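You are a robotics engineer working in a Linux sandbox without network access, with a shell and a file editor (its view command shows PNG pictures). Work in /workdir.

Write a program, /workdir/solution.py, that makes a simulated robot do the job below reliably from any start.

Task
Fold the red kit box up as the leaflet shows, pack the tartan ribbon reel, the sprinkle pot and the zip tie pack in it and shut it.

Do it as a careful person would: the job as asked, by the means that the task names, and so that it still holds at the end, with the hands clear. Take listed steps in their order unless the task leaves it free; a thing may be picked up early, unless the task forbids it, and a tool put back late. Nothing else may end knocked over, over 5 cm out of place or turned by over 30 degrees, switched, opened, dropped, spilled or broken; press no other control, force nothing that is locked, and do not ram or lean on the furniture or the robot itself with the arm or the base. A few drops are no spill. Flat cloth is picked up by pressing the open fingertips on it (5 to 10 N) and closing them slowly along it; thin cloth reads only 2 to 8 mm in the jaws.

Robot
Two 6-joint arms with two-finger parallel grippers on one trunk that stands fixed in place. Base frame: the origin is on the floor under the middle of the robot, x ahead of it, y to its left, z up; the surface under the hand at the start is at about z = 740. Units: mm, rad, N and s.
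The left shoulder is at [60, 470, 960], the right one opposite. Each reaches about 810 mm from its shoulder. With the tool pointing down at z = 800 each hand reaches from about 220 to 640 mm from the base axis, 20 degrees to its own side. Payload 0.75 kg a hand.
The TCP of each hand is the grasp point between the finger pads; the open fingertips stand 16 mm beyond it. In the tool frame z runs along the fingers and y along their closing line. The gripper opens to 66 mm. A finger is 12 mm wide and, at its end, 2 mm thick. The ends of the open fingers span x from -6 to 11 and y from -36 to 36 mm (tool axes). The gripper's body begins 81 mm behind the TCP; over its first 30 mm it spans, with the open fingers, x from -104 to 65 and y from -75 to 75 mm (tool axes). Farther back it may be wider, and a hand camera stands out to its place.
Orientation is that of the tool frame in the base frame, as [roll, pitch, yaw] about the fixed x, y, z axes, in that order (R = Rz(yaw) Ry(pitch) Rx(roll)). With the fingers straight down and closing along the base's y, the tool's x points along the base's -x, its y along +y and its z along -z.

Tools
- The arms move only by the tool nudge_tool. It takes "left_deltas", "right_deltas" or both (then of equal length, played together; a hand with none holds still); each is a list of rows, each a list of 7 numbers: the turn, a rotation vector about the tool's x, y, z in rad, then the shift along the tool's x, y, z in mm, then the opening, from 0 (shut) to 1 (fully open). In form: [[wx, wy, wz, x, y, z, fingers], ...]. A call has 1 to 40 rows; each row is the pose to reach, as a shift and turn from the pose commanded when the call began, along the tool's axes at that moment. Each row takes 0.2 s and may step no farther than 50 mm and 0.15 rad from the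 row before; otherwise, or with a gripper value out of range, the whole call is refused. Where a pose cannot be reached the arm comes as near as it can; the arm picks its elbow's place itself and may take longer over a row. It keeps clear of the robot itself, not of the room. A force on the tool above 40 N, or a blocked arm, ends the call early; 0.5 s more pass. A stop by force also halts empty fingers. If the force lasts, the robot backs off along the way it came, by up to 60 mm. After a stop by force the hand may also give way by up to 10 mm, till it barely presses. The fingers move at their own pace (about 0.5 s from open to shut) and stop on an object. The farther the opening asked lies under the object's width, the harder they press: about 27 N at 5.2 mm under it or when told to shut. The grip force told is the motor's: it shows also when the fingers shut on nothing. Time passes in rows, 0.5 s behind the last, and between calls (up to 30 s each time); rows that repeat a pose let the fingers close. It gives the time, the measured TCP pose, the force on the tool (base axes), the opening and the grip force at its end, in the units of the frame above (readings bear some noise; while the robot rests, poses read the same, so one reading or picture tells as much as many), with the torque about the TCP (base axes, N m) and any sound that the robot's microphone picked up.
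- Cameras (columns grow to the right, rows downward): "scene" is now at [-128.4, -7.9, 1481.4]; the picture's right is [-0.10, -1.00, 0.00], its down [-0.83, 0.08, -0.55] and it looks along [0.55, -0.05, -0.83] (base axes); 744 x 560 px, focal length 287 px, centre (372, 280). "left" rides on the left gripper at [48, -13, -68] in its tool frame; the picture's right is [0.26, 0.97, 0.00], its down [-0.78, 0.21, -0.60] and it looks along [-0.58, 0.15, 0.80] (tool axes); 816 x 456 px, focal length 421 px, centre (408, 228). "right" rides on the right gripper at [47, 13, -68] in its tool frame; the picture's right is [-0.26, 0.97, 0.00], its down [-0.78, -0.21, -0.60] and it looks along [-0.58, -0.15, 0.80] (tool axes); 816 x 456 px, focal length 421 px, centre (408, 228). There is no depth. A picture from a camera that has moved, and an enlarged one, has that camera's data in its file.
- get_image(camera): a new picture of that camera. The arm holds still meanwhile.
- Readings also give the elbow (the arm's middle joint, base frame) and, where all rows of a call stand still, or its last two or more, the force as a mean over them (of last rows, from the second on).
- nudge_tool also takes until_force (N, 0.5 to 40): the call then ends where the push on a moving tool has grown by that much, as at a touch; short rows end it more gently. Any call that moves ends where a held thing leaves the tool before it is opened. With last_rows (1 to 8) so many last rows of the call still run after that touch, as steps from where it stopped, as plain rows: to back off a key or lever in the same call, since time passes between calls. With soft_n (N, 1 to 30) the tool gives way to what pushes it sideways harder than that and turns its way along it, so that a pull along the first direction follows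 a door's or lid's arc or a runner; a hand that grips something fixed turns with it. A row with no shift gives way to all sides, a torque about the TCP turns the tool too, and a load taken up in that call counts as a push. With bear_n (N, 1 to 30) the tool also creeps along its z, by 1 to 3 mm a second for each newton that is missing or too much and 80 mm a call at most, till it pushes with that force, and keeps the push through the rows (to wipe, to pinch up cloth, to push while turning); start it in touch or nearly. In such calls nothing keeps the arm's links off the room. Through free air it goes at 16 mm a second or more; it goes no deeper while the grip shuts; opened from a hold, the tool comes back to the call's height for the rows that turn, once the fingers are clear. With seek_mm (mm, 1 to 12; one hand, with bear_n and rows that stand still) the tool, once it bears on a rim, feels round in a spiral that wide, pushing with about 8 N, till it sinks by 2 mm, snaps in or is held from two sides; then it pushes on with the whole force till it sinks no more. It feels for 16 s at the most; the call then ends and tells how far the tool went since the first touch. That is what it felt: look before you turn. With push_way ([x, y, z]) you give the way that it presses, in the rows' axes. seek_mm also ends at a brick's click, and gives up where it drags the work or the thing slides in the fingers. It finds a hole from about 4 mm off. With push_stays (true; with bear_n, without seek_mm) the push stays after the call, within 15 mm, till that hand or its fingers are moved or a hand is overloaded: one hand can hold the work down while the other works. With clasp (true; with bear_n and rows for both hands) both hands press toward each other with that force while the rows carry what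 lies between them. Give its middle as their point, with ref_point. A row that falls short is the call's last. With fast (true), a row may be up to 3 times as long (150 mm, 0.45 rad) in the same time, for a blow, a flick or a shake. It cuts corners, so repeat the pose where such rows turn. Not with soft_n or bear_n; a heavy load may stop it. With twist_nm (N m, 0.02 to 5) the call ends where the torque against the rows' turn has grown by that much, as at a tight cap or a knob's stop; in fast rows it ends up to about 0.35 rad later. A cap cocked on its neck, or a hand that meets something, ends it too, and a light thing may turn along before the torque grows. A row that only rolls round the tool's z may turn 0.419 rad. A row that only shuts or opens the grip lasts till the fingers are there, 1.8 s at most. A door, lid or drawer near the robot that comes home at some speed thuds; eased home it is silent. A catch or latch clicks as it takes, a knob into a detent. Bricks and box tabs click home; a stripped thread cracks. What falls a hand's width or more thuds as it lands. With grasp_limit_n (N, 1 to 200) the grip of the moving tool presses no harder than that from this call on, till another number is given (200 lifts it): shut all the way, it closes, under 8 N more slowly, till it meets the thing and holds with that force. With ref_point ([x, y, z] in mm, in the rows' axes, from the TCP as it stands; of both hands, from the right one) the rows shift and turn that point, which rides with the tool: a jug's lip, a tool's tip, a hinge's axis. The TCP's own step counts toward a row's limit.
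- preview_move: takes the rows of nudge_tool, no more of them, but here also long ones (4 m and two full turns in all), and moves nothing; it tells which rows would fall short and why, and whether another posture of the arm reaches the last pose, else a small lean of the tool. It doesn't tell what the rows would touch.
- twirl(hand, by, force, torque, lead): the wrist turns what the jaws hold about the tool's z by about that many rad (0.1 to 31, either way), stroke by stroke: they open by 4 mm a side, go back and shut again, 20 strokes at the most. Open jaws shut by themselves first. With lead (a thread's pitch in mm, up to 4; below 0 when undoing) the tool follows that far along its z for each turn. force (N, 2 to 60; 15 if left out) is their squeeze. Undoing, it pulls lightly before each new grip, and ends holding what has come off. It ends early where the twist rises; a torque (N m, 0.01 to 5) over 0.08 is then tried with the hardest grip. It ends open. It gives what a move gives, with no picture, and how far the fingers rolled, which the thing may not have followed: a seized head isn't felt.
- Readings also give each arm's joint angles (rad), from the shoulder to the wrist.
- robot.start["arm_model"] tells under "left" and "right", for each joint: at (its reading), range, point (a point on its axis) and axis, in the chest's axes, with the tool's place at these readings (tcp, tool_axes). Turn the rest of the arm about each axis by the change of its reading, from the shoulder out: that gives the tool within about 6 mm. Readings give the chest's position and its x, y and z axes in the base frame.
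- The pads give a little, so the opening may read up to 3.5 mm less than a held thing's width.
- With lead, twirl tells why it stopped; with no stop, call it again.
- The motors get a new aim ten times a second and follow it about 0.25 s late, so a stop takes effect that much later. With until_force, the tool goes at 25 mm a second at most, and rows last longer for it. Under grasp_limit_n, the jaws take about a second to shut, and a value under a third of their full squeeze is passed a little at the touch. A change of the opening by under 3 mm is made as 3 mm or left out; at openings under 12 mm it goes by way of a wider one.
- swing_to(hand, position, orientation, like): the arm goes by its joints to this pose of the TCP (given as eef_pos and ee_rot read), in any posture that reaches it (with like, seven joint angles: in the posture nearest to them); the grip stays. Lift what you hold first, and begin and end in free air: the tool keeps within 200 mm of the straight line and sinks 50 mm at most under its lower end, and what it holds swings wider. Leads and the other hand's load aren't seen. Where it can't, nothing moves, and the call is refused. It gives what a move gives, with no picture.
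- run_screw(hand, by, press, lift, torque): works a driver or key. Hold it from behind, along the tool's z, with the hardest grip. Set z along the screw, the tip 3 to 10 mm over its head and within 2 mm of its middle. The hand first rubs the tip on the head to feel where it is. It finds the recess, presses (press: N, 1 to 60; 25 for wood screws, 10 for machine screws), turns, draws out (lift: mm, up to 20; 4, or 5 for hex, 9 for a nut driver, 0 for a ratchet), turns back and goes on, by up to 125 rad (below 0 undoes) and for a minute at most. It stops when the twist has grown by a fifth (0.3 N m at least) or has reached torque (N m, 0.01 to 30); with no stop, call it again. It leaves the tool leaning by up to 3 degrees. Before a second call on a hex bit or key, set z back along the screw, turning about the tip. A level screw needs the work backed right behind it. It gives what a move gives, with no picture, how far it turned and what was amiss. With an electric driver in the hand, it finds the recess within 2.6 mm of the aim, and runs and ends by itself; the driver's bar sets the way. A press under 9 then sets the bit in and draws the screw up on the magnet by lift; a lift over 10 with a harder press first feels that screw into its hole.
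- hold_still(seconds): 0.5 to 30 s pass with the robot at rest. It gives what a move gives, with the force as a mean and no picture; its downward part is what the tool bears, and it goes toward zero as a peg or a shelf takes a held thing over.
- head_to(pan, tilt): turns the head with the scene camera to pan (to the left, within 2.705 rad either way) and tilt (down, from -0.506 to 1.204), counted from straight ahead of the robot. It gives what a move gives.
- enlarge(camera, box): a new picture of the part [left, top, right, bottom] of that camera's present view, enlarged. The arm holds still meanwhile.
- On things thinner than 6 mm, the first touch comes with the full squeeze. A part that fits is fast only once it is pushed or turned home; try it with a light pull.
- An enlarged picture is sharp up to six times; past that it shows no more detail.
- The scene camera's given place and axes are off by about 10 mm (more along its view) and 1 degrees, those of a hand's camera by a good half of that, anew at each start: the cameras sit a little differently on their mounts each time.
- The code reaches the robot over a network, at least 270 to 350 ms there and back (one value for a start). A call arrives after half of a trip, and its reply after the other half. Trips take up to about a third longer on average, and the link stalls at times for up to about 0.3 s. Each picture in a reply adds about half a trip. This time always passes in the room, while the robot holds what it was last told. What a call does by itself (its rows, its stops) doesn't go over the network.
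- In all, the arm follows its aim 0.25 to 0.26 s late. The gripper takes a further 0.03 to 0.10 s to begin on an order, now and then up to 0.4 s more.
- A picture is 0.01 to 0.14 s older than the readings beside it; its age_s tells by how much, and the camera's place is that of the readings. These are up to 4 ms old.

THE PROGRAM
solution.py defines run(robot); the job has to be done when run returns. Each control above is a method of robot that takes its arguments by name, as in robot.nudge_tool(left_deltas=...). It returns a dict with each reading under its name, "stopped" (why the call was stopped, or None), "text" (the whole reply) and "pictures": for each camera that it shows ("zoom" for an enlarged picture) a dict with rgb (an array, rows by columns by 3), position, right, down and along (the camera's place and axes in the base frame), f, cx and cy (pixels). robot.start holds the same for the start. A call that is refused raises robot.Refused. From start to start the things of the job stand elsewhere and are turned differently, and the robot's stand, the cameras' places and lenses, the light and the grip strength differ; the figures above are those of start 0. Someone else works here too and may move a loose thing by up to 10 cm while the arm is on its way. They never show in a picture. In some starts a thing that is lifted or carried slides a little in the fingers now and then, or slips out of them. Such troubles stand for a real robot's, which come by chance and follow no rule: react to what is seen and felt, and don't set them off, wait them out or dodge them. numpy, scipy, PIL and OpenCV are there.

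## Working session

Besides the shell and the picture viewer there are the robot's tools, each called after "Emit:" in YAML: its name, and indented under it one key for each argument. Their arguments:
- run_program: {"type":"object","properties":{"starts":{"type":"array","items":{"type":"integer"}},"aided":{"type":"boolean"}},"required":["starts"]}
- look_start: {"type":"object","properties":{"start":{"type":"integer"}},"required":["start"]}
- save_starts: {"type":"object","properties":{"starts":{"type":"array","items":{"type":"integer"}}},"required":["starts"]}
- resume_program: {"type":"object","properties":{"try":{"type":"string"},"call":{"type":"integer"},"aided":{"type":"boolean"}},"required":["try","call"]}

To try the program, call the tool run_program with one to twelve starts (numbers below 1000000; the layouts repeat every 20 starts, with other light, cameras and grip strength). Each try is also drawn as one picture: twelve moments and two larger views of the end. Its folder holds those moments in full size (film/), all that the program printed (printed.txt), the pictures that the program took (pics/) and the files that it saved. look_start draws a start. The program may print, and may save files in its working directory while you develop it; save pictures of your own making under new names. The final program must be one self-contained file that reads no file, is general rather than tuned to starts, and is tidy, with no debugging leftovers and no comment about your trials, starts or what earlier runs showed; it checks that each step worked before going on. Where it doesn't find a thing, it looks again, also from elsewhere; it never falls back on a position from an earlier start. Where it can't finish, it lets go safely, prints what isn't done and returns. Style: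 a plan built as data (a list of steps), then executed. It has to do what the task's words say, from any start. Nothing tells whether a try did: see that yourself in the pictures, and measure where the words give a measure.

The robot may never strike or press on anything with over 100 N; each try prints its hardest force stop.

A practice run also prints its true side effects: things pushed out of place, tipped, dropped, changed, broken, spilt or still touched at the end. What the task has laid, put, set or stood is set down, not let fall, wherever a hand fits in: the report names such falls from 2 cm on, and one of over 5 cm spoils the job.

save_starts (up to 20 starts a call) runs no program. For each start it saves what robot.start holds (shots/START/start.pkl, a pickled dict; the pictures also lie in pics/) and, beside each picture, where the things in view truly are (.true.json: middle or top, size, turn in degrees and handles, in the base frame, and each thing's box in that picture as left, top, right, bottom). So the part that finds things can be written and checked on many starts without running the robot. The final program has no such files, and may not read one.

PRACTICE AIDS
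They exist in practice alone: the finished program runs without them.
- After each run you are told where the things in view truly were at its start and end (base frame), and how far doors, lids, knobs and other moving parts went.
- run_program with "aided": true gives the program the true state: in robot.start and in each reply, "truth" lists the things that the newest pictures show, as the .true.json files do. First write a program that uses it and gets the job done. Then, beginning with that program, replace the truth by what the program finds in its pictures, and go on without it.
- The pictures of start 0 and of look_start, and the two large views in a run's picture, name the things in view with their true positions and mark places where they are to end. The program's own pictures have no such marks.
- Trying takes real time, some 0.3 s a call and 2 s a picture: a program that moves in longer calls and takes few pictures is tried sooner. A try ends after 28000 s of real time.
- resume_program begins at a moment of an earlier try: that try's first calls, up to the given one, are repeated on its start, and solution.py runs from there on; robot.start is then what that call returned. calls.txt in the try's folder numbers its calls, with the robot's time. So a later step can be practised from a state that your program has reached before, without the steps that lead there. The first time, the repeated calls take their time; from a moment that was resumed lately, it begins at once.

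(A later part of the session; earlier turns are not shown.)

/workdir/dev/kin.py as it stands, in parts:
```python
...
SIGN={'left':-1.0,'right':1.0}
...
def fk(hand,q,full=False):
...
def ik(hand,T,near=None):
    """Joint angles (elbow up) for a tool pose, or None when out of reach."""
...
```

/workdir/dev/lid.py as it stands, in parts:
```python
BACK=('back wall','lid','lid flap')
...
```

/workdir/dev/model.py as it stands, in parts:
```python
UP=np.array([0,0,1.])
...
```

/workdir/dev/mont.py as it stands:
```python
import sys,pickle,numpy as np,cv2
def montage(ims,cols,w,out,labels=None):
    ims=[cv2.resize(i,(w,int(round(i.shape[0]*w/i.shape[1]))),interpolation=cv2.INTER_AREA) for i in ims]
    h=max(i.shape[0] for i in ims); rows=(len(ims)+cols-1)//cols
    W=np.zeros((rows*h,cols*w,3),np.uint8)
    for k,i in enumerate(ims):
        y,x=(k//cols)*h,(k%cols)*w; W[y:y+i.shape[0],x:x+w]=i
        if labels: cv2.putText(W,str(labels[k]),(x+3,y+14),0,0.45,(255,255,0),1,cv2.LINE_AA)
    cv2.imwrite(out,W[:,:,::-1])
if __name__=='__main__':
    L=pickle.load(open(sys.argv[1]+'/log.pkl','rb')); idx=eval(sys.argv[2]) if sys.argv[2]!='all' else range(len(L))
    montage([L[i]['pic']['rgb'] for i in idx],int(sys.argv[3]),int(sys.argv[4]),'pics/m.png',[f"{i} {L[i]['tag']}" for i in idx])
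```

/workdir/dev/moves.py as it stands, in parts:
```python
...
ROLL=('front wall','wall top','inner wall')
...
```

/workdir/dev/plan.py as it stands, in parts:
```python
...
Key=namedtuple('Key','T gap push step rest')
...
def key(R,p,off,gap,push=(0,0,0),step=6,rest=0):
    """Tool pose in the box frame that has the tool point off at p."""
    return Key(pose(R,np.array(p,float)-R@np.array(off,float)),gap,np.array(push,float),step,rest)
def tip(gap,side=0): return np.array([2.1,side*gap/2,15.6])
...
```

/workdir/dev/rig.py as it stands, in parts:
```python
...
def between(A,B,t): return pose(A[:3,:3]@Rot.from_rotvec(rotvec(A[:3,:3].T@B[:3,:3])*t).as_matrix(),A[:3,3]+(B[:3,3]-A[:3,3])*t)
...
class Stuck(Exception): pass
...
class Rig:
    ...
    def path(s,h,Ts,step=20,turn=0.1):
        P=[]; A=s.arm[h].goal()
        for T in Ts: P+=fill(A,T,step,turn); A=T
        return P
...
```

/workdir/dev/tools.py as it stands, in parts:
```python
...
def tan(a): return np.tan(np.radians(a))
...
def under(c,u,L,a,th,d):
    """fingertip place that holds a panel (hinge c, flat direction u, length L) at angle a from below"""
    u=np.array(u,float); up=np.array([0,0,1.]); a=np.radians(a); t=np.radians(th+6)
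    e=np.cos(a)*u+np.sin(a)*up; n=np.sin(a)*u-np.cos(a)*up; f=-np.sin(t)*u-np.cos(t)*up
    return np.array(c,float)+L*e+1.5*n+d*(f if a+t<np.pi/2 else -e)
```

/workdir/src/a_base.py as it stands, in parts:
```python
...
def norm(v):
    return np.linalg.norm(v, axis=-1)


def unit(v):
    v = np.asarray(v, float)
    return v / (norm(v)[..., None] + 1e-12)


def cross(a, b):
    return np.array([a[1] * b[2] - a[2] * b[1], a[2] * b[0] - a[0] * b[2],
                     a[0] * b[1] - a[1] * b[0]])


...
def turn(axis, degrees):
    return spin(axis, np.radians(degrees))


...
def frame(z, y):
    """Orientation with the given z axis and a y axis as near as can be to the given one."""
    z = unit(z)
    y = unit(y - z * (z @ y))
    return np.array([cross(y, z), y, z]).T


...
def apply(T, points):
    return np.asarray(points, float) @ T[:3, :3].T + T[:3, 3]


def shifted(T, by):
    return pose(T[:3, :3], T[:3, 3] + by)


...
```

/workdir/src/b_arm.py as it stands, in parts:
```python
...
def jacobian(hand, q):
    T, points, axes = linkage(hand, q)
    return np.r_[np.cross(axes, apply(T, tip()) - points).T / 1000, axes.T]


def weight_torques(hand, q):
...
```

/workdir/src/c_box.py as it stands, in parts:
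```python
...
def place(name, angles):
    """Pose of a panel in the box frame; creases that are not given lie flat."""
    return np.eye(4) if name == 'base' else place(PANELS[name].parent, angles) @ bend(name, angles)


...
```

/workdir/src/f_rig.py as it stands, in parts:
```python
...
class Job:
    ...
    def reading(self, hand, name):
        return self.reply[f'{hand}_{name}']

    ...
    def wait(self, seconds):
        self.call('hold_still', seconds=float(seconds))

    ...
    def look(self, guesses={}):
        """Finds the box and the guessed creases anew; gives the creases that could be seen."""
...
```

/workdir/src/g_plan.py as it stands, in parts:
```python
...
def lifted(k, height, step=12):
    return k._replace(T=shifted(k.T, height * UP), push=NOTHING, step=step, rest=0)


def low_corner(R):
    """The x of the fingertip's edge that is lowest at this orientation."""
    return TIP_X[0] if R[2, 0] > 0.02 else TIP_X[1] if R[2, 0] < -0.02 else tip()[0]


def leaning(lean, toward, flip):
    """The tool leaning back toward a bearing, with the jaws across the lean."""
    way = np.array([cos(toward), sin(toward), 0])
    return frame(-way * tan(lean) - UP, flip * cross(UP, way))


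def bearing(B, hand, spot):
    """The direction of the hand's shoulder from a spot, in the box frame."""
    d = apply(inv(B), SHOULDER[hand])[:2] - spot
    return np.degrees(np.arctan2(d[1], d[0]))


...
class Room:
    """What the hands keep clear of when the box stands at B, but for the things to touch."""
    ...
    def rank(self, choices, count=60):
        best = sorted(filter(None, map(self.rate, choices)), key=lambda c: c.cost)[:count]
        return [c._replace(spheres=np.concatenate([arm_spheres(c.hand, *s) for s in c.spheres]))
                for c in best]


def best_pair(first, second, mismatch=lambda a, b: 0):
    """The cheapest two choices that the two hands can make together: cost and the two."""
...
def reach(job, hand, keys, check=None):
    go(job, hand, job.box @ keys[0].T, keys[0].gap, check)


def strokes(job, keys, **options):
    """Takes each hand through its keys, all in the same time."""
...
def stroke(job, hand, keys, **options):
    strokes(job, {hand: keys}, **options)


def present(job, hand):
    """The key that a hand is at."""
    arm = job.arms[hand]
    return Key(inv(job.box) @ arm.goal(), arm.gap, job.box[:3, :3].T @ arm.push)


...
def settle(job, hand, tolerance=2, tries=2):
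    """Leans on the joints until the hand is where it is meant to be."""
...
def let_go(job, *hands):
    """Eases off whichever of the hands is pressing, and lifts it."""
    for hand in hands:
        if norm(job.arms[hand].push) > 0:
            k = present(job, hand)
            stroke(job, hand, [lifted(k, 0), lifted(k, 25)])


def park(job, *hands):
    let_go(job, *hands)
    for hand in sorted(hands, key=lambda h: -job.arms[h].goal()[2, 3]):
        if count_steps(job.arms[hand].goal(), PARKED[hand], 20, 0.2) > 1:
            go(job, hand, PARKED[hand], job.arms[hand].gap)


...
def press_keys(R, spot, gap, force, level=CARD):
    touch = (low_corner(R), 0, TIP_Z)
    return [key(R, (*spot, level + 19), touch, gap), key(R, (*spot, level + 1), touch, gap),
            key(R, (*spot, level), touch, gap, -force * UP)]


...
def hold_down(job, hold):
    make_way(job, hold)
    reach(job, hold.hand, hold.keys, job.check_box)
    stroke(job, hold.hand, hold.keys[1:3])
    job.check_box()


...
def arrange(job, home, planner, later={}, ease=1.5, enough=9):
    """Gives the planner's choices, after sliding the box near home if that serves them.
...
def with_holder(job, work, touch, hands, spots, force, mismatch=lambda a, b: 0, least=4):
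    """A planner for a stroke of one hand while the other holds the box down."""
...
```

```bash
cd /workdir; cat dev/rig.py dev/plan.py; cat dev/e18.py dev/e16.py
```

```text
import pickle,base64,re
np.set_printoptions(suppress=True,linewidth=200)
def inv(T):
    o=np.eye(4); o[:3,:3]=T[:3,:3].T; o[:3,3]=-T[:3,:3].T@T[:3,3]; return o
DOWN=np.diag([-1.,1,-1])
def rotvec(R): return Rot.from_matrix(R).as_rotvec()
def orient(yaw=0,lean=0,toward=0):
    t=np.radians(toward)
    return Rot.from_rotvec(np.radians(lean)*np.array([np.sin(t),-np.cos(t),0])).as_matrix()@rz(np.radians(yaw))@DOWN
def between(A,B,t): return pose(A[:3,:3]@Rot.from_rotvec(rotvec(A[:3,:3].T@B[:3,:3])*t).as_matrix(),A[:3,3]+(B[:3,3]-A[:3,3])*t)
def steps(A,B,step,turn): return int(max(1,np.ceil(np.linalg.norm(B[:3,3]-A[:3,3])/step-1e-6),np.ceil(np.linalg.norm(rotvec(A[:3,:3].T@B[:3,:3]))/turn)))
def fill(A,B,step,turn):
    n=steps(A,B,step,turn); return [between(A,B,k/n) for k in range(1,n+1)]
def project(p,X):
    d=np.asarray(X)-p['position']; z=d@p['along']
    return np.stack([p['cx']+p['f']*(d@p['right'])/z,p['cy']+p['f']*(d@p['down'])/z],-1)
def weight(h,q):
    T,o,a=fk(h,q,True); lev=lambda c,j:(a[j,1]*(c[0]-o[j,0])-a[j,0]*(c[1]-o[j,1]))*9.81e-3
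    C=[(0.9,o[2],2),(0.55,o[3],4),(0.9,T[:3,3]-110*T[:3,2]-8*T[:3,0],6)]
    return np.array([sum(m*lev(c,j) for m,c,n in C if j<n) for j in range(6)])
SAG=np.array([0,2.85,1.5,9,5,0])*1e-3; BAND=np.array([3,12.5,8,3,5,3.3])*1e-3; BANDL=np.array([0,1.,0,0,0,0])*1e-3
STIFF=np.array([150,265,227,100,150,30.])
class Stuck(Exception): pass
class Arm:
    def __init__(s,h,r):
        s.h=h; s.cmd=read_pose(r,h); s.q=ik(h,s.cmd); s.way=np.zeros(6); s.grip=1.0; s.push=np.zeros(3); s.trim=np.zeros(6)
        s.offs=np.zeros(6); s.tool=np.eye(4); s.mount0=inv(s.cmd)@cam_pose(r['pictures'][h]); s.mount=s.mount0.copy()
    def goal(s): return fk(s.h,s.q+s.offs)@s.tool
    def solve(s,T,near=None): return ik(s.h,T@inv(s.tool),near)
    def command(s,q,push=None):
        s.way=np.clip(s.way+(q-s.q)/0.0015,-1,1); s.q=q; t=weight(s.h,q)
        if push is not None: s.push=np.array(push,float)
        return fk(s.h,q+getattr(s,'trim',0)-SAG*t+s.way*(BAND+BANDL*np.abs(t))+jac(s.h,q,(2,0,15))[:3].T@s.push/STIFF)
class Rig:
    def __init__(s,robot,state=None):
        s.robot=robot; s.r=robot.start; s.log=[]; s.n=0
        if state: s.__dict__.update(state); return
        s.arm={h:Arm(h,s.r) for h in SIGN}; s.scene0={k:v for k,v in s.r['pictures']['scene'].items() if k!='rgb'}
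    def mark(s,name):
        st={k:v for k,v in s.__dict__.items() if k not in('robot','r','log')}; st['arm']={h:a.__dict__ for h,a in s.arm.items()}
        pickle.dump(st,open(f'state_{name}.pkl','wb')); print('MARK',name,s.n)
    def call(s,name,**kw):
        r=getattr(s.robot,name)(**kw); s.n+=1
        if 't' in r:
            s.r=r
            extra=[l for l in r['text'].split('\n') if not l.startswith(('t:','left_','right_','chest','head','stops so')) and 'joints allow' not in l]
            if extra: print('  #',s.n,extra)
        return r
    def where(s,h):
        a=s.arm[h]; q=ik(h,read_pose(s.r,h),q6(s.r,h)); q=q6(s.r,h) if q is None else q
        return fk(h,q+a.offs)@a.tool
    def swing(s,h,T):
        a=s.arm[h]; q=a.solve(T)-a.offs; C=a.command(q)
        s.call('swing_to',hand=h,position=[float(v) for v in C[:3,3]],orientation=[float(v) for v in Rot.from_matrix(C[:3,:3]).as_euler('xyz')],like=[float(v) for v in np.insert(q,2,0)]); a.cmd=C
    def play(s,paths,grips={},pushes={},**kw):
        n=max(len(P) for P in paths.values()); C={}; G={}
        for h,P in paths.items():
            a=s.arm[h]; qs=[]; q=a.q+a.offs
            for T in P:
                q=a.solve(T,q)
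                if margin(q)<0.03: raise ValueError(f'no way {h} {T[:3,3]} {q}')
                qs.append(q-a.offs)
            F=np.array(pushes.get(h,a.push),float); F=F if F.ndim>1 else np.tile(F,(len(qs),1))
            C[h]=[a.command(q,f) for q,f in zip(qs,F)]; C[h]+=[C[h][-1]]*(n-len(P))
            g=grips.get(h,a.grip); G[h]=list(g)+[g[-1]]*(n-len(g)) if np.ndim(g) else [g]*n; a.grip=G[h][-1]
        todo=[{h:(C[h][k],G[h][k]) for h in C} for k in range(n)]; stops=0
        while todo:
            last={h:s.arm[h].cmd for h in C}; args={h+'_deltas':[] for h in C}; sent=[]
            while todo and len(sent)<40:
                m=max(steps(last[h],todo[0][h][0],48,0.145) for h in C)
                row=todo.pop(0) if m==1 else {h:(between(last[h],T,1/m),w) for h,(T,w) in todo[0].items()}; sent.append(row)
                for h,(T,w) in row.items():
                    D=inv(s.arm[h].cmd)@T; last[h]=T; args[h+'_deltas'].append([*map(float,rotvec(D[:3,:3])),*map(float,D[:3,3]),float(w)])
            r=s.call('nudge_tool',**args,**kw)
            for h in C: s.arm[h].cmd=read_pose(r,h) if 'is now the measured one' in r['text'] else last[h]
            if r['stopped'] and 'left the tool' in r['text'] and stops<6:
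                stops+=1; todo=sent[int(re.search(r'in row (\d+)',r['text']).group(1))-1:]+todo
            elif r['stopped'] or 'out of reach' in r['text']:
                for h in C: a=s.arm[h]; a.q=a.solve(s.where(h),a.q)-a.offs; a.push=np.zeros(3)
                raise Stuck('halted')
    def path(s,h,Ts,step=20,turn=0.1):
        P=[]; A=s.arm[h].goal()
        for T in Ts: P+=fill(A,T,step,turn); A=T
        return P
    def move(s,h,Ts,grip=None,step=20,turn=0.1,hold=0,push=None,**kw):
        if not isinstance(Ts,list): Ts=[Ts]
        s.play({h:s.path(h,Ts,step,turn)+[Ts[-1]]*hold},{} if grip is None else {h:grip},{} if push is None else {h:push},**kw)
    def jpath(s,h,T):
        a=s.arm[h].q+s.arm[h].offs; b=ik(h,T); assert margin(b)>0.03,b
        n=int(np.ceil(max(np.abs(b-a).max()/0.11,np.linalg.norm(T[:3,3]-fk(h,a)[:3,3])/38,steps(fk(h,a),T,38,0.125))))
        return [fk(h,a+(b-a)*k/n) for k in range(1,n+1)]
    def jmove(s,h,T,grip=None,hold=0): s.play({h:s.jpath(h,T)+[T]*hold},{} if grip is None else {h:grip})
    def shot(s,cam,tag='',box=None):
        r=s.call('get_image',camera=cam) if box is None else s.call('enlarge',camera=cam,box=[int(v) for v in box])
        p=list(r['pictures'].values())[0]
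        s.log.append(dict(tag=tag,cam=cam,box=box,pic=p,r={k:v for k,v in s.r.items() if k not in('pictures','text')},truth=r.get('truth'),n=s.n))
        return p
    def zoom(s,X,half,tag=''):
        c=project(s.scene0,X); half=half*s.scene0['f']/np.linalg.norm(X-s.scene0['position'])
        c=np.clip(c,[half,half*.75],[744-half,560-half*.75])
        return s.shot('scene',tag,[c[0]-half,c[1]-half*.75,c[0]+half,c[1]+half*.75])
    def save(s): pickle.dump(s.log,open('log.pkl','wb'))
def restore(robot):
    st=pickle.loads(base64.b64decode(STATE)); arms={}
    for h,d in st['arm'].items(): arms[h]=Arm.__new__(Arm); arms[h].__dict__.update(d)
    st['arm']=arms; return Rig(robot,st)
from collections import namedtuple
from itertools import product
TABLE=740.0
Key=namedtuple('Key','T gap push step rest')
OTHER={'left':'right','right':'left'}
def key(R,p,off,gap,push=(0,0,0),step=6,rest=0):
    """Tool pose in the box frame that has the tool point off at p."""
    return Key(pose(R,np.array(p,float)-R@np.array(off,float)),gap,np.array(push,float),step,rest)
def tip(gap,side=0): return np.array([2.1,side*gap/2,15.6])
def shoulder(h): return np.array([60,-470*SIGN[h],960.])
def room_gap(g,h,T,w,skip=(),A=None):
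    """Least distance of the hand from the platform, the things on the table and the raised panels."""
    P=apply(T,hand_points(h,w))
    d=[box_distance(P,(-400,-700,0),(176,700,833)).min(),P[24:,2].min()-TABLE]
    d+=[box_distance(apply(inv(F),P),lo,hi).min() for F,lo,hi in g.things.values()]
    Q=apply(inv(g.B),P)
    for name,F in frames(A or g.A).items():
        O=np.array(PANELS[name][3])
        if name not in skip and apply(F,np.c_[O,np.full(len(O),3)])[:,2].max()>8:
            d.append(box_distance(apply(inv(F),Q),[*O.min(0),0],[*O.max(0),3]).min())
    return min(d)
def strain(h,q):
    """How awkward a posture is; infinite where it is of no use."""
    if q is None or margin(q)<0.1 or q[2]<0.5 or q[4]<0.25: return np.inf
    return (max(0,1.2-q[2])/0.35)**2+(max(0,0.55-q[4])/0.2)**2+(max(0,0.35-margin(q))/0.2)**2+(max(0,abs(q[3])-0.8)/0.6)**2
def rate(g,h,keys,skip=(),least=4):
    cost=0; spheres=[]; last=None; gap=np.inf
    for k in keys[::max(1,len(keys)//7)]+keys[-1:]:
        T=g.B@k.T; q=ik(h,T); cost=max(cost,strain(h,q))
        if cost==np.inf or(last is not None and np.abs(q-last)[[3,5]].max()>2): return np.inf,None
        gap=min(gap,room_gap(g,h,T,k.gap,skip))
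        if gap<least: return np.inf,None
        spheres.append(arm_spheres(h,q,k.gap)); last=q
    return cost+(max(0,16-gap)/6)**2,np.concatenate(spheres)
def ranked(g,options,skip=(),least=4,count=40):
    out=[]
    for h,keys,cost,tag in options:
        c,S=rate(g,h,keys,skip,least)
        if c<np.inf: out.append((c+cost,h,keys,tag,S))
    return sorted(out,key=lambda o:o[0])[:count]
def apart(A,B):
    gap=sphere_gap(A,B); return np.inf if gap<6 else(max(0,35-gap)/12)**2
def best_pair(work,holds,extra=lambda w,h:0):
    best=(np.inf,None,None)
    for w,h in product(work,holds):
        c=w[0]+h[0]
        if w[1]!=h[1] and c<best[0]:
            c+=extra(w[3],h[3])
            if c<best[0]: c+=apart(w[4],h[4])
            if c<best[0]: best=(c,w,h)
    if best[1] is None: raise Stuck('no posture for the two hands')
    print('  pair %.1f'%best[0],*['%s %.1f %s'%(o[1][0],o[0],short(o[3])) for o in best[1:]],'gap',round(sphere_gap(best[1][4],best[2][4])))
    return best[1],best[2]
def joint_path(h,qa,qb):
    n=int(max(np.abs(qa-qb).max()/0.11,steps(fk(h,qa),fk(h,qb),38,0.125)))+1
    return [fk(h,qa+(qb-qa)*k/n) for k in range(1,n+1)]
def lifted(T,dz): return pose(T[:3,:3],T[:3,3]+dz*UP)
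def route(g,h,T,w):
    """A free way to T: up, across by the joints, down."""
    a=g.arm[h]; o=g.arm[OTHER[h]]; other=arm_spheres(o.h,o.q+o.offs,66*o.grip); G=a.goal()
    def free(P,room=14): return all(room_gap(g,h,X,w)>room and sphere_gap(arm_spheres(h,ik(h,X),w),other)>8 for X in P[:-1])
    for via in([],[SIDE[h]],[PARK[h]]):
        for z in(0,810,840,870,910,960,1020,1080):
            ends=[raised(G,max(z,G[2,3]))]+[raised(V,max(z,V[2,3])) for V in via]+[raised(T,max(z,T[2,3]))]; Q=[ik(h,E) for E in ends]
            if any(margin(q)<0.06 or q[2]<0.3 for q in Q) or(z==0 and min(G[2,3],T[2,3])<810): continue
            P=[X for qa,qb in zip(Q,Q[1:]) for X in joint_path(h,qa,qb)]
            if free(P): return fill(G,ends[0],25,.1)+P+fill(ends[-1],T,22,.1)
    raise Stuck(f'no free way for the {h} hand')
SIDE={'left':pose(DOWN,[340,260,960]),'right':pose(DOWN,[340,-380,960])}
def go(g,h,T,gap,rest=0):
    a=g.arm[h]
    if np.abs(a.solve(T)-a.q-a.offs).max()<0.06: return stroke(g,h,[Key(inv(g.B)@T,gap,np.zeros(3),8,0)])
    P=route(g,h,T,max(gap,66*a.grip))+[T]*rest
    g.play({h:P},{h:[a.grip]*2+[gap/66]},{h:np.zeros(3)})
def rows(g,h,keys):
    a=g.arm[h]; P=[]; W=[]; F=[]; T=a.goal(); w=66*a.grip; f=a.push
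    for k in keys:
        E=g.B@k.T; e=g.B[:3,:3]@k.push; n=max(steps(T,E,k.step,k.step/90),int(np.linalg.norm(e-f)/6+.99))
        for t in np.minimum(np.arange(1,n+1+k.rest)/n,1): P.append(between(T,E,t)); W.append((w+(k.gap-w)*t)/66); F.append(f+(e-f)*t)
        T,w,f=E,k.gap,e
    return P,W,F
def stroke(g,h,keys,**kw):
    P,W,F=rows(g,h,keys); g.arm[h].trim=np.zeros(6); g.play({h:P},{h:W},{h:F},**kw)
def together(g,K,**kw):
    R={h:rows(g,h,keys) for h,keys in K.items()}; n=max(len(r[0]) for r in R.values())
    R={h:[[v[int(np.ceil((k+1)*len(v)/n))-1] for k in range(n)] for v in r] for h,r in R.items()}
    g.play(*[{h:r[i] for h,r in R.items()} for i in range(3)],**kw)
def miss(g,h,off=(2.1,0,15.6)): return g.B[:3,:3].T@(apply(g.arm[h].goal(),off)-apply(g.where(h),off))
def settle(g,h,tol=1.5,tries=3,most=.05):
    """Leans on the joints until the hand is where it is meant to be."""
    a=g.arm[h]
    for _ in range(tries):
        print('   miss',miss(g,h).round(1),g.r[h+'_opening'],g.r[h+'_grasp_force'])
        if np.linalg.norm(miss(g,h))<tol: break
        a.trim=np.clip(getattr(a,'trim',0)+a.q+a.offs-a.solve(g.where(h),a.q),-most,most); g.play({h:[a.goal()]*2})
def reach(g,h,keys): go(g,h,g.B@keys[0].T,keys[0].gap)
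def leaning(lean,toward,flip):
    """Tool orientation leaning back toward a bearing in the box frame, closing across the lean."""
    d=np.array([np.cos(np.radians(toward)),np.sin(np.radians(toward)),0]); return frame(-d*tan(lean)-UP,flip*np.cross(UP,d))
def hold_keys(R,p,gap,force):
    low=(R@np.array([[-2.84,7.06],[0,0],[15.6,15.6]]))[2].argmin(); off=[(-2.84,7.06)[low],0,15.6]
    return [key(R,[*p,22],off,gap),key(R,[*p,4],off,gap),key(R,[*p,3],off,gap,(0,0,-force))]
def holds(g,hands,spots,force,gap=60,count=60):
    out=[]
    for h,p in product(hands,spots):
        d=(inv(g.B)@[*shoulder(h),1])[:2]-p; home=np.degrees(np.arctan2(d[1],d[0]))
        out+=[(h,hold_keys(leaning(lean,home+swing,flip),p,gap,force),(lean/45)**2,(p,lean,swing,flip)) for lean,swing,flip in product((12,24,34,44),(-45,-20,0,25),(1,-1))]
    return ranked(g,out,count=count*len(spots))
def make_way(g,h,work):
    """Takes hand h off where it stands in the way of the other hand's work."""
    a=g.arm[h]
    if sphere_gap(arm_spheres(h,a.q+a.offs,66*a.grip),work[4])<30: go(g,h,SIDE[h],66*a.grip)
def press(g,hold):
    make_way(g,OTHER[hold[1]],hold)
    h,keys=hold[1:3]; reach(g,h,keys); stroke(g,h,keys[1:]); print('   held',g.r[h+'_wrist_force'])
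def let_go(g,h,dz=25):
    a=g.arm[h]; T=inv(g.B)@a.goal(); z=np.zeros(3)
    stroke(g,h,[Key(T,66*a.grip,z,6,0),Key(lifted(T,dz),66*a.grip,z,12,0)])
def truth(g,tag='',show=True):
    g.zoom((g.B@[0,40,0,1])[:3],290,tag); T={t['name'][12:]:t for t in g.log[-1]['truth'] if t['name'].startswith('red kit box')}
    for n,t in T.items():
        if 'now' in t: g.A[n]=t['now']
    F=frames(g.A); X=np.array([apply(F[n],[*PANELS[n][1],1.5]) if 'wing' not in n and 'ear' not in n else None for n in T if n in FLAT and 'wing' not in n and 'ear' not in n]+[[0,0,1.5]]*('' in T))
    Y=np.array([T[n]['pivot'] for n in T if n in FLAT and 'wing' not in n and 'ear' not in n]+([T['']['centre']] if '' in T else []))
    x=np.r_[g.B[:2,3],np.arctan2(g.B[1,0],g.B[0,0])]
    if len(X)>1: x=least_squares(lambda x:(apply(boxpose(x),X)-Y)[:,:2].ravel(),x).x; g.B=boxpose(x)
    if show: print(tag,x[:2].round(),round(np.degrees(x[2])%360,1),' '.join(''.join(w[0] for w in n.split())+('=' if n in T else '?')+str(round(a)) for n,a in g.A.items() if abs(a-g.__dict__.setdefault('shown',{}).get(n,0))>1.5)); g.shown.update({n:a for n,a in g.A.items() if abs(a-g.shown.get(n,0))>1.5})
def cheat_things(g,leaf,tray):
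    g.things={'leaflet':(pose(rz(np.radians(leaf[2]-270))@ry(np.radians(20)),[leaf[0]-118,leaf[1],TABLE]),(0,-215,-5),(60,215,285)),
              'tray':(pose(rz(np.radians(tray[2])),[tray[0],tray[1],TABLE]),(-140,-80,0),(140,80,12)),
              'items':(pose(rz(np.radians(tray[2])),[tray[0],tray[1],TABLE]),(-118,-56,0),(118,56,31))}
def short(t): return '('+','.join(short(v) for v in t)+')' if isinstance(t,(tuple,list,np.ndarray)) else t if isinstance(t,str) else '%g'%round(float(t),1)
def run(robot):
    g=restore(robot)
    try:
        for s in('right','left'): fold_wing(g,s)
        g.mark('wings'); fold_flap(g); g.mark('flap'); shut(g)
    except Stuck as e: print('STUCK',e,{k:v for k,v in g.r.items() if 'joint a' in k or 'force' in k}); truth(g,'stuck')
    finally: g.save()
def run(robot):
    g=restore(robot)
    try:
        drag(g,boxpose([370,-90,np.pi])); fold_side(g,'left',156); g.mark('sides')
        for n,e in product(('left','right'),('back','front')): fold_ear(g,n,e)
        g.mark('ears'); fold_front(g); tuck(g); g.mark('front')
    except Stuck as e: print('STUCK',e)
    finally: g.save()
```

```bash
cd /workdir; cat > src/i_walls.py <<'EOF'
# ---------------------------------------------------------------------------- sides and ears
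# A flat panel offers nothing to grip. One finger's inner face is pressed against its edge
# and lifts it by friction; the crease keeps enough of that bend for the tip to get under.

def scooper(u, lean, flip, tilt=4.5):
    """Makes keys for the finger whose inner face pushes an edge that points along u."""
    R = frame(-u * tan(tilt) - cross(UP, u) * tan(lean) - UP, flip * u)

    def make(p, push=NOTHING, step=6, gap=62, rest=0):
        touch = (low_corner(R), flip * gap / 2, TIP_Z)
        return key(R, (p[0], p[1], max(p[2], -1)), touch, gap, push, step, rest)
    return make


def arc(u, angle):
    return cos(angle) * u + sin(angle) * UP


def crack_keys(make, hinge, u, length, force):
    """Lifts a flat panel by the friction at its edge."""
    edge = hinge + length * u - 2.5 * UP
    keys = [make(edge + 7 * u + 32 * UP), make(edge + 7 * u, -3 * UP, 5, rest=1),
            make(edge, -force / 2 * u - 3 * UP, 2), make(edge, -force * u - 2 * UP, 2)]
    for a, step in ((75 / length, 0.5), (300 / length, 2.3),
                    *product((7, 13, 19, 25, 32), [length / 22])):
        out, normal = arc(u, a), arc(u, a + 90)
        push = min(1, a / 13) * 230 / length * normal - force * (1 - a / 120) * out
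        keys.append(make(hinge + length * out - 2.3 * normal, push, step))
    return keys


def behind(F, edge, u, depth):
    """Where a fingertip bears a panel (pose F, lying along u when flat), and its way to push."""
    out, normal = F[:3, :3] @ u, F[:3, 2]
    if out @ u < 0.1:
        return apply(F, edge) - depth * out, normal
    return apply(F, edge) - depth * (UP + 0.1 * u), -u


def side_strokes(side, y, later, lean, flip, now=0, top=156, force=18):
    """The strokes that crack a side's crease, leave its edge, bend it over and come back."""
    u, name = SIGN[side] * X, f'{side} side'
    make, edge = scooper(u, SIGN[side] * lean, flip), 146.6 * u + later * Y

    def at(a):
        return behind(place(name, {name: a}), edge, u, 11)

    crack = crack_keys(make, 96.4 * u + y * Y + CARD / 2 * UP, u, 50.2, force)
    leave = [crack[-1]._replace(push=crack[-1].push / 4), crack[0]._replace(step=8)]
    if now < 25:
        over = [make(edge + 7 * u + 30 * UP), make(edge + 7 * u - UP, -2 * UP, 5, rest=1),
                make(edge - UP, -8 * u - UP, 3)]
    else:
        over = [make(at(now)[0] + 10 * u + z * UP, gap=44) for z in (36, 0)]
    for a, push in ((20, 9), (30, 8), (45, 7), (60, 6), (75, 6), (90, 6), (105, 7), (120, 8),
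                    (135, 8), (top, 9)):
        point, way = at(a)
        over += [make(point, push * way, 5, 62 - a / 6)] * int(a > now)
    back = [make(point, step=10, gap=40) for point in
            (at(125)[0], at(100)[0], at(78)[0], 116 * u + later * Y + 66 * UP)]
    return crack, leave, over, back


def fold_side(job, side):
    name, ys = f'{side} side', (-80, -40, 0, 40, 80)
    now, top = job.angles[name], overbend(job, name)
    tags = [(hand, (y, np.clip(y + on * SIGN[hand], -85, 85), lean * SIGN[hand], flip))
            for hand, y, on, lean, flip in product(SIGN, ys, (0, 45), (0, 4, 8), (1, -1))]
    work = [Choice((tag[2] / 3) ** 2 + abs(tag[1] - tag[0]) / 60, hand,
                   sum(side_strokes(side, *tag, now, top)[2 * int(now > 3):], []), tag)
            for hand, tag in tags]
    planner = with_holder(job, work, family(name), SIGN, [(-45 * SIGN[side], y) for y in ys], 21,
                          lambda tag, spot: ((tag[0] - spot[1]) / 20) ** 2, least=2)
    work, hold = arrange(job, (385 + 15 * SIGN[side], -90), planner, {name: 90})
    hold_down(job, hold)
    for force in (18, 20, 22, 24) * int(now <= 3):
        crack, leave = side_strokes(side, *work.tag, force=force)[:2]
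        reach(job, work.hand, crack)
        stroke(job, work.hand, crack[1:])
        borne = job.reading(work.hand, 'grasp_force') > 0.8
        stroke(job, work.hand, leave)
        if borne:
            break
    over, back = side_strokes(side, *work.tag, now, top)[2:]
    reach(job, work.hand, over)
    stroke(job, work.hand, over[1:])
    settle(job, work.hand)
    job.wait(12)
    stroke(job, work.hand, back)


def ear_keys(side, end, toward, first, last, flip, now, top):
    """Pushes an ear round, low down, while the tool leans toward a side and turns along."""
    s, e = SIGN[side], 1 if end == 'back' else -1

    def way(a):
        return np.array([-s * sin(a), e * cos(a), 0])

    def at(a, z, step=7, rest=0):
        yaw = np.interp(a, (10, 120), (first, last))
        askew, normal = max(a, 0) - yaw, way(max(a, 0) + 90)
        clear = 0.14 + (0.38 if flip * s * e * askew > 0 else 0.23) * abs(sin(askew))
        R = frame(toward + normal * max(0, clear - toward @ normal) - UP, -flip * way(yaw + 90))
        point = (s * 96.4, e * 98.3, z + 12) + 42 * way(a) - 3 * way(a + 90)
        return key(R, point, tip(58, flip), 58, step=step, rest=rest)

    keys = [at(now - 20, 56), at(now - 20, 5)]
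    keys += [at(a, np.interp(a, (50, top), (5, -3))) for a in np.linspace(now, top, 10)]
    return keys + [at(top, -4, rest=20), at(120, -6), at(95, -8), at(66, -8), at(66, 56, 12)]


def fold_ear(job, side, end):
    name, s, e = f'{side} {end} ear', SIGN[side], 1 if end == 'back' else -1

    def work(B):
        for hand, first, last, lean, flip in product(SIGN, (0, 20), (60, 75, 88), (0, 20, 35),
                                                     (1, -1)):
            a = bearing(B, hand, (96 * s, 98 * e))
            keys = ear_keys(side, end, -tan(lean) * np.array([cos(a), sin(a), 0]), first, last,
                            flip, job.angles[name], overbend(job, name))
            yield Choice(abs(last - 75) / 30 + (lean / 25) ** 2, hand, keys, None)

    spots = [(0, 0), (0, -50 * e), (-30 * s, -50 * e)]
    planner = with_holder(job, work, (name, f'{side} side'), SIGN, spots, 7)
    work, hold = arrange(job, (370, -90), planner, ease=3)
    hold_down(job, hold)
    reach(job, work.hand, work.keys)
    stroke(job, work.hand, work.keys[1:])


# ---------------------------------------------------------------------------- the rolled front wall

FRONT = ROLL + ('right front ear', 'left front ear')
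BASE_SPOTS = list(product((0, 20, 45), (30, 65)))


def rolled(angles):
    return place('inner wall', dict(zip(ROLL, angles)))


def front_keys(x, lean, flip):
    """Gets under the inner wall's edge and pushes the three front panels up."""
    make, end = scooper(-Y, lean, flip), 210.5 if 35 < abs(x) < 71 else 207.5
    keys = [make((x, -end - 9, 40)), make((x, -end - 9, -1), -3 * UP, 6, rest=1),
            make((x, -end, -1), 8 * Y - 2 * UP, 2)]
    for angles, depth, force, step in (((3, 1, 1), 1, 9, 2), ((10, 5, 4), 2, 9, 4),
                                       ((22, 14, 8), 4, 7, 6), ((40, 24, 10), 8, 5, 7),
                                       ((56, 30, 10), 12, 4, 7), ((68, 36, 10), 14, 4, 7)):
        point, way = behind(rolled(angles), (x, -end, 0), -Y, depth + end - 207.5)
        keys.append(make(point, force * way + 1.5 * UP, step))
    keys += [make(behind(rolled(angles), (x, -end, 0), -Y, 14)[0], step=12)
             for angles in ((45, 26, 6), (26, 20, 2), (12, 14, 0))]
    return keys + [make((x, -end - 12, 50), step=12)]


def front_is_up(job):
    return job.angles['front wall'] + job.angles['wall top'] > 20


def raise_front(job):
    work = [Choice((lean / 4) ** 2 + (x / 60) ** 2, 'left', front_keys(x, lean, flip), x)
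            for x, lean, flip in product((-20, 0, 20, 53, 80), (0, 4, 8), (1, -1))]
    planner = with_holder(job, work, FRONT, ['right'], BASE_SPOTS, 15,
                          lambda x, spot: ((x - spot[0]) / 20) ** 2)
    work, hold = arrange(job, (360, -90), planner)
    hold_down(job, hold)
    for _ in range(3):
        reach(job, 'left', work.keys)
        stroke(job, 'left', work.keys[1:])
        job.look({'front wall': (0, 45), 'wall top': (0, 24)})
        if front_is_up(job):
            break


def jaws(outer, inner, tilt, flip, push=NOTHING, step=5):
    """The key with the fingertips at two points and the tool tilted about the line between."""
    y = unit(np.subtract(inner, outer))
    R = turn(y, tilt) @ frame(y * y[2] - UP, flip * y)
    return key(R, np.add(outer, inner) / 2, tip(), norm(np.subtract(inner, outer)), push, step)


def tuck_keys(x, tilt, flip, sprung):
    """One finger stands the front wall up; the other rolls the inner wall over and down."""
    def astride(inner, lean, gap, push=NOTHING, step=6):
        return jaws(inner - gap * arc(Y, lean), inner, tilt, flip, push, step)

    stages = [((25, 30, 0), 30, 38, 30, 2), ((45, 38, 0), 32, 45, 54, 2),
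              ((65, 42, 2), 36, 45, 54, 2), ((83, 46, 4), 38, 45, 54, 2),
              ((86, 56, 8), 35, 35, 52, 3), ((84, 64, 16), 32, 22, 54, 4),
              ((83, 70, 28), 32, 12, 56, 6)]
    if sprung:
        keys, stages = [astride(np.array([x, -104, z]), 40, 62) for z in (120, 78)], stages[4:]
    else:
        keys = [astride(np.array([x, *p]), 24, 0.5, step=9) for p in ((-205, 80), (-200, 34))]
    for angles, down, lean, gap, force in stages:
        F = rolled(angles)
        keys.append(astride(apply(F, (x, -159.5 - down, 0)), lean, gap, force * unit(F[:3, 2] - UP)))
    for y, z, slope, force in ((-66, 37, 2, 7), (-66, 24, 3, 7), (-66, 12, 3, 7), (-66, 3, 3, 5),
                               (-80, 3, 2, 1), (-92, 3, 1, 0)):
        keys.append(jaws((x, -105, z + slope), (x, y, z), tilt, flip, -force * UP, 4))
    return keys + [keys[-1]._replace(gap=0, rest=5)]


def roll_is_down(job):
    return job.angles['front wall'] > 82 and job.angles['wall top'] > 60


def tuck_front(job):
    """Rolls the wall top over and the inner wall down until its tabs sink into their slots."""
    sprung = sum(job.angles[name] for name in ROLL) > 100
    work = [Choice((x / 20) ** 2 + (tilt / 12) ** 2, 'left', tuck_keys(x, tilt, flip, sprung), x)
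            for x, tilt, flip in product((0, 20), (0, 12, -12, 22, -22), (1, -1))]
    work, hold = arrange(job, (360, -90), with_holder(job, work, FRONT, ['right'], BASE_SPOTS, 15))
    hold_down(job, hold)
    reach(job, 'left', work.keys)
    stroke(job, 'left', work.keys[1:])
    pinch = work.keys[-1]
    for squeeze in (6, 4, 3, 2):
        stroke(job, 'left', [pinch._replace(rest=9)], grasp_limit_n=squeeze)
    stroke(job, 'left', [pinch._replace(gap=30, rest=2)])
    stroke(job, 'left', [lifted(pinch._replace(gap=30), 68)], grasp_limit_n=200)
    job.angles.update(zip(ROLL, (90, 82, 98)))


def click_front(job):
    """Presses on the wall top until both tabs have clicked home."""
    x = (0, 53, -53)[job.attempt % 3]
    work = [Choice((tilt / 15) ** 2 + (turned / 40) ** 2, 'left',
                   press_keys(turn(UP, turned) @ jaws(-Y, Y, tilt, flip).T[:3, :3], (x, -98.5), 0,
                              18 + job.attempt, 54), None)
            for tilt, turned, flip in product((0, 12, -12, 24, -24), (0, 30, -30), (1, -1))]
    work, hold = arrange(job, (360, -90), with_holder(job, work, FRONT, ['right'], BASE_SPOTS, 15),
                         ease=8)
    reach(job, 'left', work.keys)
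    stroke(job, 'left', [work.keys[0]._replace(rest=3), *work.keys[1:]])
    let_go(job, 'left')
EOF
cat > src/j_lid.py <<'EOF'
# ---------------------------------------------------------------------------- the lid

LID = BACK + WINGS
FRONT_SPOTS = list(product((0, 30), (-40, -60)))
LID_HOME = (380, -90)


def hinged(name, *angles):
    return place(name, dict(zip(BACK, angles)))


def flap_edge(job, x=0):
    return apply(place('flap', job.angles), (x, 389, 0))


def lift_keys(x, lean, flip):
    """Lifts the flat lid by the flap's edge, so that it stays a little off the table."""
    make, hinge = scooper(Y, lean, flip), np.array([x, 152.7, CARD / 2])
    return crack_keys(make, hinge, Y, 236.3, 12) + [
        make(hinge + 236 * arc(Y, 23), -2 * arc(Y, 30), 9), make(hinge + 260 * arc(Y, 18), step=9)]


def lift_lid(job):
    work = [Choice((lean / 4) ** 2 + (x / 60) ** 2, 'right', lift_keys(x, lean, flip), x)
            for x, lean, flip in product((0, -30, 30), (0, 4, -4), (1, -1))]
    planner = with_holder(job, work, LID, ['left'], FRONT_SPOTS, 21,
                          lambda x, spot: ((x - spot[0]) / 20) ** 2)
    work, hold = arrange(job, LID_HOME, planner, ease=0.5)
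    hold_down(job, hold)
    reach(job, 'right', work.keys)
    stroke(job, 'right', work.keys[1:])


def raise_keys(edge, lean, flip):
    """Gets under the flap's edge and pushes lid and back wall up, and past upright."""
    make = scooper(Y, lean, flip, 35)
    pointing = make(NOTHING).T[:3, 2]

    def at(angle, depth=45, step=11):
        F = hinged('flap', min(angle, 90), max(angle - 90, 0))
        way = pointing if angle < 55 else -F[:3, 1]
        return make(apply(F, (edge[0], 389, 0)) + depth * way, step=step)

    low = np.array([edge[0], edge[1], max(edge[2] - 25, -1)])
    first = np.degrees(np.arcsin(min(1, (edge[2] + 40) / 287)))
    keys = [make(low + (0, 22, 50)), make(low + 22 * Y, -2 * UP, rest=1),
            make(low - 18 * Y, -2 * UP)] + [at(angle) for angle in np.linspace(first, 120, 11)]
    keys += [keys[-1]._replace(rest=15)] + [at(a, step=16) for a in np.linspace(120, 45, 7)[1:]]
    return keys + [at(45, -25, 16)]


def raise_back(job):
    work = [Choice((lean / 15) ** 2 + (x / 60) ** 2, 'right',
                   raise_keys(flap_edge(job, x), lean, flip), None)
            for x, lean, flip in product((0, -30, 30), (0, 12, -12), (1, -1))]
    work_on_lid(job, work, 21, ease=1.5)


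def work_on_lid(job, work, force=16, ease=5):
    """Makes the best of the right hand's strokes while the left holds the box down."""
    work, hold = arrange(job, LID_HOME, with_holder(job, work, LID, ['left'], FRONT_SPOTS, force),
                         ease=ease)
    hold_down(job, hold)
    reach(job, 'right', work.keys)
    stroke(job, 'right', work.keys[1:])


def pinch_keys(at, now, top, dwell):
    """Pinches a panel, bends it to top and lets go where it comes to rest.

    at(angle) gives the tool's pose for each angle of the panel's crease.
    """
    def away(k):
        return k._replace(T=shifted(k.T, -50 * k.T[:3, 2]), step=12, rest=0)

    start, end = Key(at(now), 44, step=7), Key(at(0.63 * top - 7), 24, rest=2)
    keys = [away(start), start, start._replace(gap=0, rest=3)]
    keys += [Key(at(a), 0, step=9) for a in np.linspace(now, top, 11)[1:]]
    keys += [keys[-1]._replace(rest=dwell)]
    keys += [Key(at(a), 0, step=8) for a in np.linspace(top, 0.63 * top - 7, 5)[1:]]
    return keys + [end, away(end)]


def fold_wing(job, side):
    name, s = f'{side} wing', SIGN[side]

    def at(flip, tilt, angle):
        way = (-s * tan(np.interp(angle, (40, 140), (10, tilt))), -1, 0)
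        grip = key(frame(way, flip * UP), (s * 121, 308, CARD / 2), tip(), 0)
        return place(name, {**job.angles, name: angle}) @ grip.T

    work_on_lid(job, [
        Choice(abs(tilt - 30) / 5, 'right',
               pinch_keys(partial(at, flip, tilt), job.angles[name], overbend(job, name), 70), None)
        for flip, tilt in product((1, -1), (30, 24, 36))])


def fold_flap(job):
    top = overbend(job, 'flap')

    def at(x, flip, low, angle):
        share = np.interp(angle, (20, top), (1, low))
        grip = key(frame(-Y, flip * UP), (x, 366, CARD / 2), tip(), 0)
        return hinged('flap', *(share * job.angles[name] for name in BACK[:2]), angle) @ grip.T

    work_on_lid(job, [
        Choice(3 * (1 - low) + abs(x) / 40, 'right',
               pinch_keys(partial(at, x, flip, low), job.angles['flap'], top, 0), None)
        for x, flip, low in product((0, -30, 30), (1, -1), (1, 0.8, 0.6, 0.4))])


def camera_up(lean, toward):
    R = leaning(lean, toward, 1)
    return R if R[2, 0] > 0 else leaning(lean, toward, -1)


def lower_keys(job, R):
    """Pushes the lid from behind until it is ajar, and then down; the last three do that."""
    def at(wall, lid, along, force=0, step=9, off=0):
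        F = hinged('lid', wall, lid)
        return key(R, apply(F, (0, 152.7 + along, -3 - off)), tip(), 0, force * F[:3, 2], step)

    now = np.array([job.angles[name] for name in BACK[:2]])
    keys = [at(*now, 172, off=30), at(*now, 172, off=10)]
    keys += [at(*angles, 172) for angles in np.linspace(now, np.maximum(now, (68, 32)), 5)[1:]]
    keys += [at(76, max(32, now[1]), 120, 1), at(86, max(32, now[1]), 65, 2)]
    keys += [at(90, max(lid, now[1]), 60, 3, step) for lid, step in ((36, 5), (45, 3), (55, 3),
                                                                     (63, 3), (72, 3))]
    return keys + [at(90, lid, 60, force, 2) for lid, force in ((72, 8), (78, 9), (86, 12))]


def flap_keys(job, R):
    """Comes down in front of the flap, pushes it in over the inner wall and comes off it."""
    def at(angle, offset, push=NOTHING, step=9):
        return key(R, apply(hinged('flap', 90, 72, angle), (0, 389, 0)) + offset, tip(), 40, push, step)

    now = job.angles['flap']
    before = [at(now, (0, -22, -8)), at(now, (0, -6, -12))]
    before.insert(0, lifted(before[0], 78 - before[0].T[2, 3], 9))
    push = [at(angle, -12 * UP, 7 * Y, 4) for angle in np.linspace(now + 5, 85, 3)]
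    push.append(key(R, (0, -88, 58), tip(), 40, 6 * Y, 4))
    return before, push, [key(R, (0, *point), tip(), 40) for point in ((-104, 62), (-110, 85))]


def shut_lid(job):
    """The right hand brings the lid down while the left guides the flap in behind the front."""
    pushers = [Choice(abs(lean - 48) / 10 + abs(toward - 90) / 30, 'right',
                      lower_keys(job, camera_up(lean, toward)), None)
               for lean, toward in product((40, 48, 55), (90, 70, 50))]
    guides = [Choice(abs(lean - 40) / 10 + abs(toward + 90) / 20, 'left',
                     press_keys(camera_up(lean, toward), (0, -98.5), 40, 15, 54.5), toward)
              for lean, toward in product((32, 40, 48), (-90, -80, -100))]
    pusher, guide = arrange(job, LID_HOME, lambda B: best_pair(
        Room(job, B, LID).rank(pushers), Room(job, B, FRONT).rank(guides)), ease=5)
    hold_down(job, guide)
    reach(job, 'right', pusher.keys)
    stroke(job, 'right', pusher.keys[1:-3])
    job.angles.update({'back wall': 90, 'lid': 72})
    job.look({'lid': (50, 84)})
    if job.angles['lid'] < 62:
        raise Stuck('the lid catches on something')
    R = camera_up(30, guide.tag)
    before, push, out = flap_keys(job, R)
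    k = present(job, 'left')
    stroke(job, 'left', [lifted(k, 0), lifted(k, 6), *before])
    strokes(job, {'left': push, 'right': pusher.keys[-3:-2]})
    stroke(job, 'right', pusher.keys[-2:])
    press = press_keys(R, (0, -78), 40, 20, 54.5)
    stroke(job, 'left', [*out, lifted(press[0], 10), *press[1:]])
    job.angles.update(zip(BACK, (90, 92, 86)))
    let_go(job, 'right', 'left')
    park(job, *SIGN)
    job.wait(3)
EOF
python3 - <<'EOF'
import sys; sys.path.insert(0,'/workdir/dev')
exec(open('/workdir/dev/ld.py').read())
ns={}; exec('import numpy as np\nfrom scipy.spatial.transform import Rotation as Rot\n'+open('/workdir/dev/kin.py').read()+open('/workdir/dev/rig.py').read(),ns)
rng=np.random.default_rng(0); e=[]
for i in range(200):
    h='left' if i%2 else 'right'; q=np.array([.5,.3,1.4,0,1.3,.4])+rng.normal(size=6)*.4
    T=fk(h,q); e.append([np.abs(T-ns['fk'](h,q)).max(),np.abs(weight_torques(h,q)-ns['weight'](h,q)).max(),np.abs(jacobian(h,q)[:3]-ns['jac'](h,q,(2,0,15))[:3]).max(),np.abs(ik(h,T,q)-q).max() if ik(h,T,q) is not None else 0])
print(np.max(e,0).tolist())
EOF
cat mk.sh; cat dev/lay.py; python3 dev/lay.py
```

```text
[4.547473508864641e-13, 3.552713678800501e-15, 0.000609495188515663, 3.774758283725532e-15]
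#!/bin/bash
# mk.sh main.py [state.pkl]
cd /workdir
( cat dev/kin.py dev/flat.py dev/rig.py dev/fing.py dev/cal.py dev/tools.py dev/model.py dev/plan.py dev/moves.py dev/lid.py; if [ -n "$2" ]; then echo "STATE='$(base64 -w0 $2)'"; fi; cat $1 ) > solution.py
python3 -m py_compile solution.py
import json,glob
for s in range(20):
    f=glob.glob(f'shots/{s}/**/*scene*.true.json',recursive=True)[0]; T=json.load(open(f)); T=T if isinstance(T,list) else T.get('things',T)
    d={t['name']:t for t in T}
    def g(k):
        t=[v for n,v in d.items() if n==k or (k=='leaf' and 'leaf' in n)]
        return '%4d %4d %3d'%(*(t[0].get('centre') or t[0].get('top'))[:2],t[0]['yaw']%360) if t else '      -      '
    print('%2d'%s,'box',g('red kit box'),'| tray',g('trims tray'),'| leaf',g('leaf'),'|',[ (n[:6],[int(v) for v in t['centre'][:2]]) for n,t in d.items() if not n.startswith('red kit') and n not in('trims tray','zip tie pack','sprinkle pot','tartan ribbon reel') and 'leaf' not in n and 'centre' in t and 'goal' not in n])
 0 box  321  -69 160 | tray  515  258  91 | leaf       -       | [('towel', [430, 433])]
 1 box  410 -230 165 | tray  416  136 272 | leaf       -       | [('towel', [480, 333])]
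 2 box  318 -115 197 | tray  460  251  93 | leaf       -       | [('towel', [430, 433])]
 3 box  358 -177 163 | tray  402  147 269 | leaf       -       | []
 4 box  290 -155 166 | tray  417  180  96 | leaf  622 -226 277 | [('towel', [430, 383])]
 5 box  429 -118 186 | tray  417  196 277 | leaf       -       | [('towel', [530, 384])]
 6 box  360 -143 159 | tray  414  167 264 | leaf       -       | [('towel', [430, 383])]
 7 box  400 -136 180 | tray  383  240 276 | leaf       -       | [('towel', [480, 433])]
 8 box  327 -245 183 | tray  419   92 100 | leaf       -       | [('towel', [430, 283])]
 9 box  407 -102 212 | tray  415  201 263 | leaf       -       | [('towel', [530, 383])]
10 box  380 -127 177 | tray  394  258 268 | leaf       -       | [('towel', [480, 433])]
11 box  304 -124 161 | tray  381  188 264 | leaf       -       | [('towel', [430, 383])]
12 box  331 -275 170 | tray  463   92 268 | leaf       -       | []
13 box  331  -87 160 | tray  393  222 271 | leaf       -       | []
14 box  374  -83 180 | tray  399  225 268 | leaf       -       | [('towel', [480, 433])]
15 box  375 -118 195 | tray  390  196 265 | leaf       -       | [('towel', [430, 383])]
16 box  358  -45 155 | tray  486  281  82 | leaf       -       | [('towel', [480, 483])]
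17 box  292 -130 151 | tray  424  185  89 | leaf       -       | [('towel', [430, 383])]
18 box  416  -93 151 | tray  391  297 278 | leaf       -       | [('towel', [480, 483])]
19 box  439 -287 179 | tray  465   77 273 | leaf  707 -277 270 | []
```

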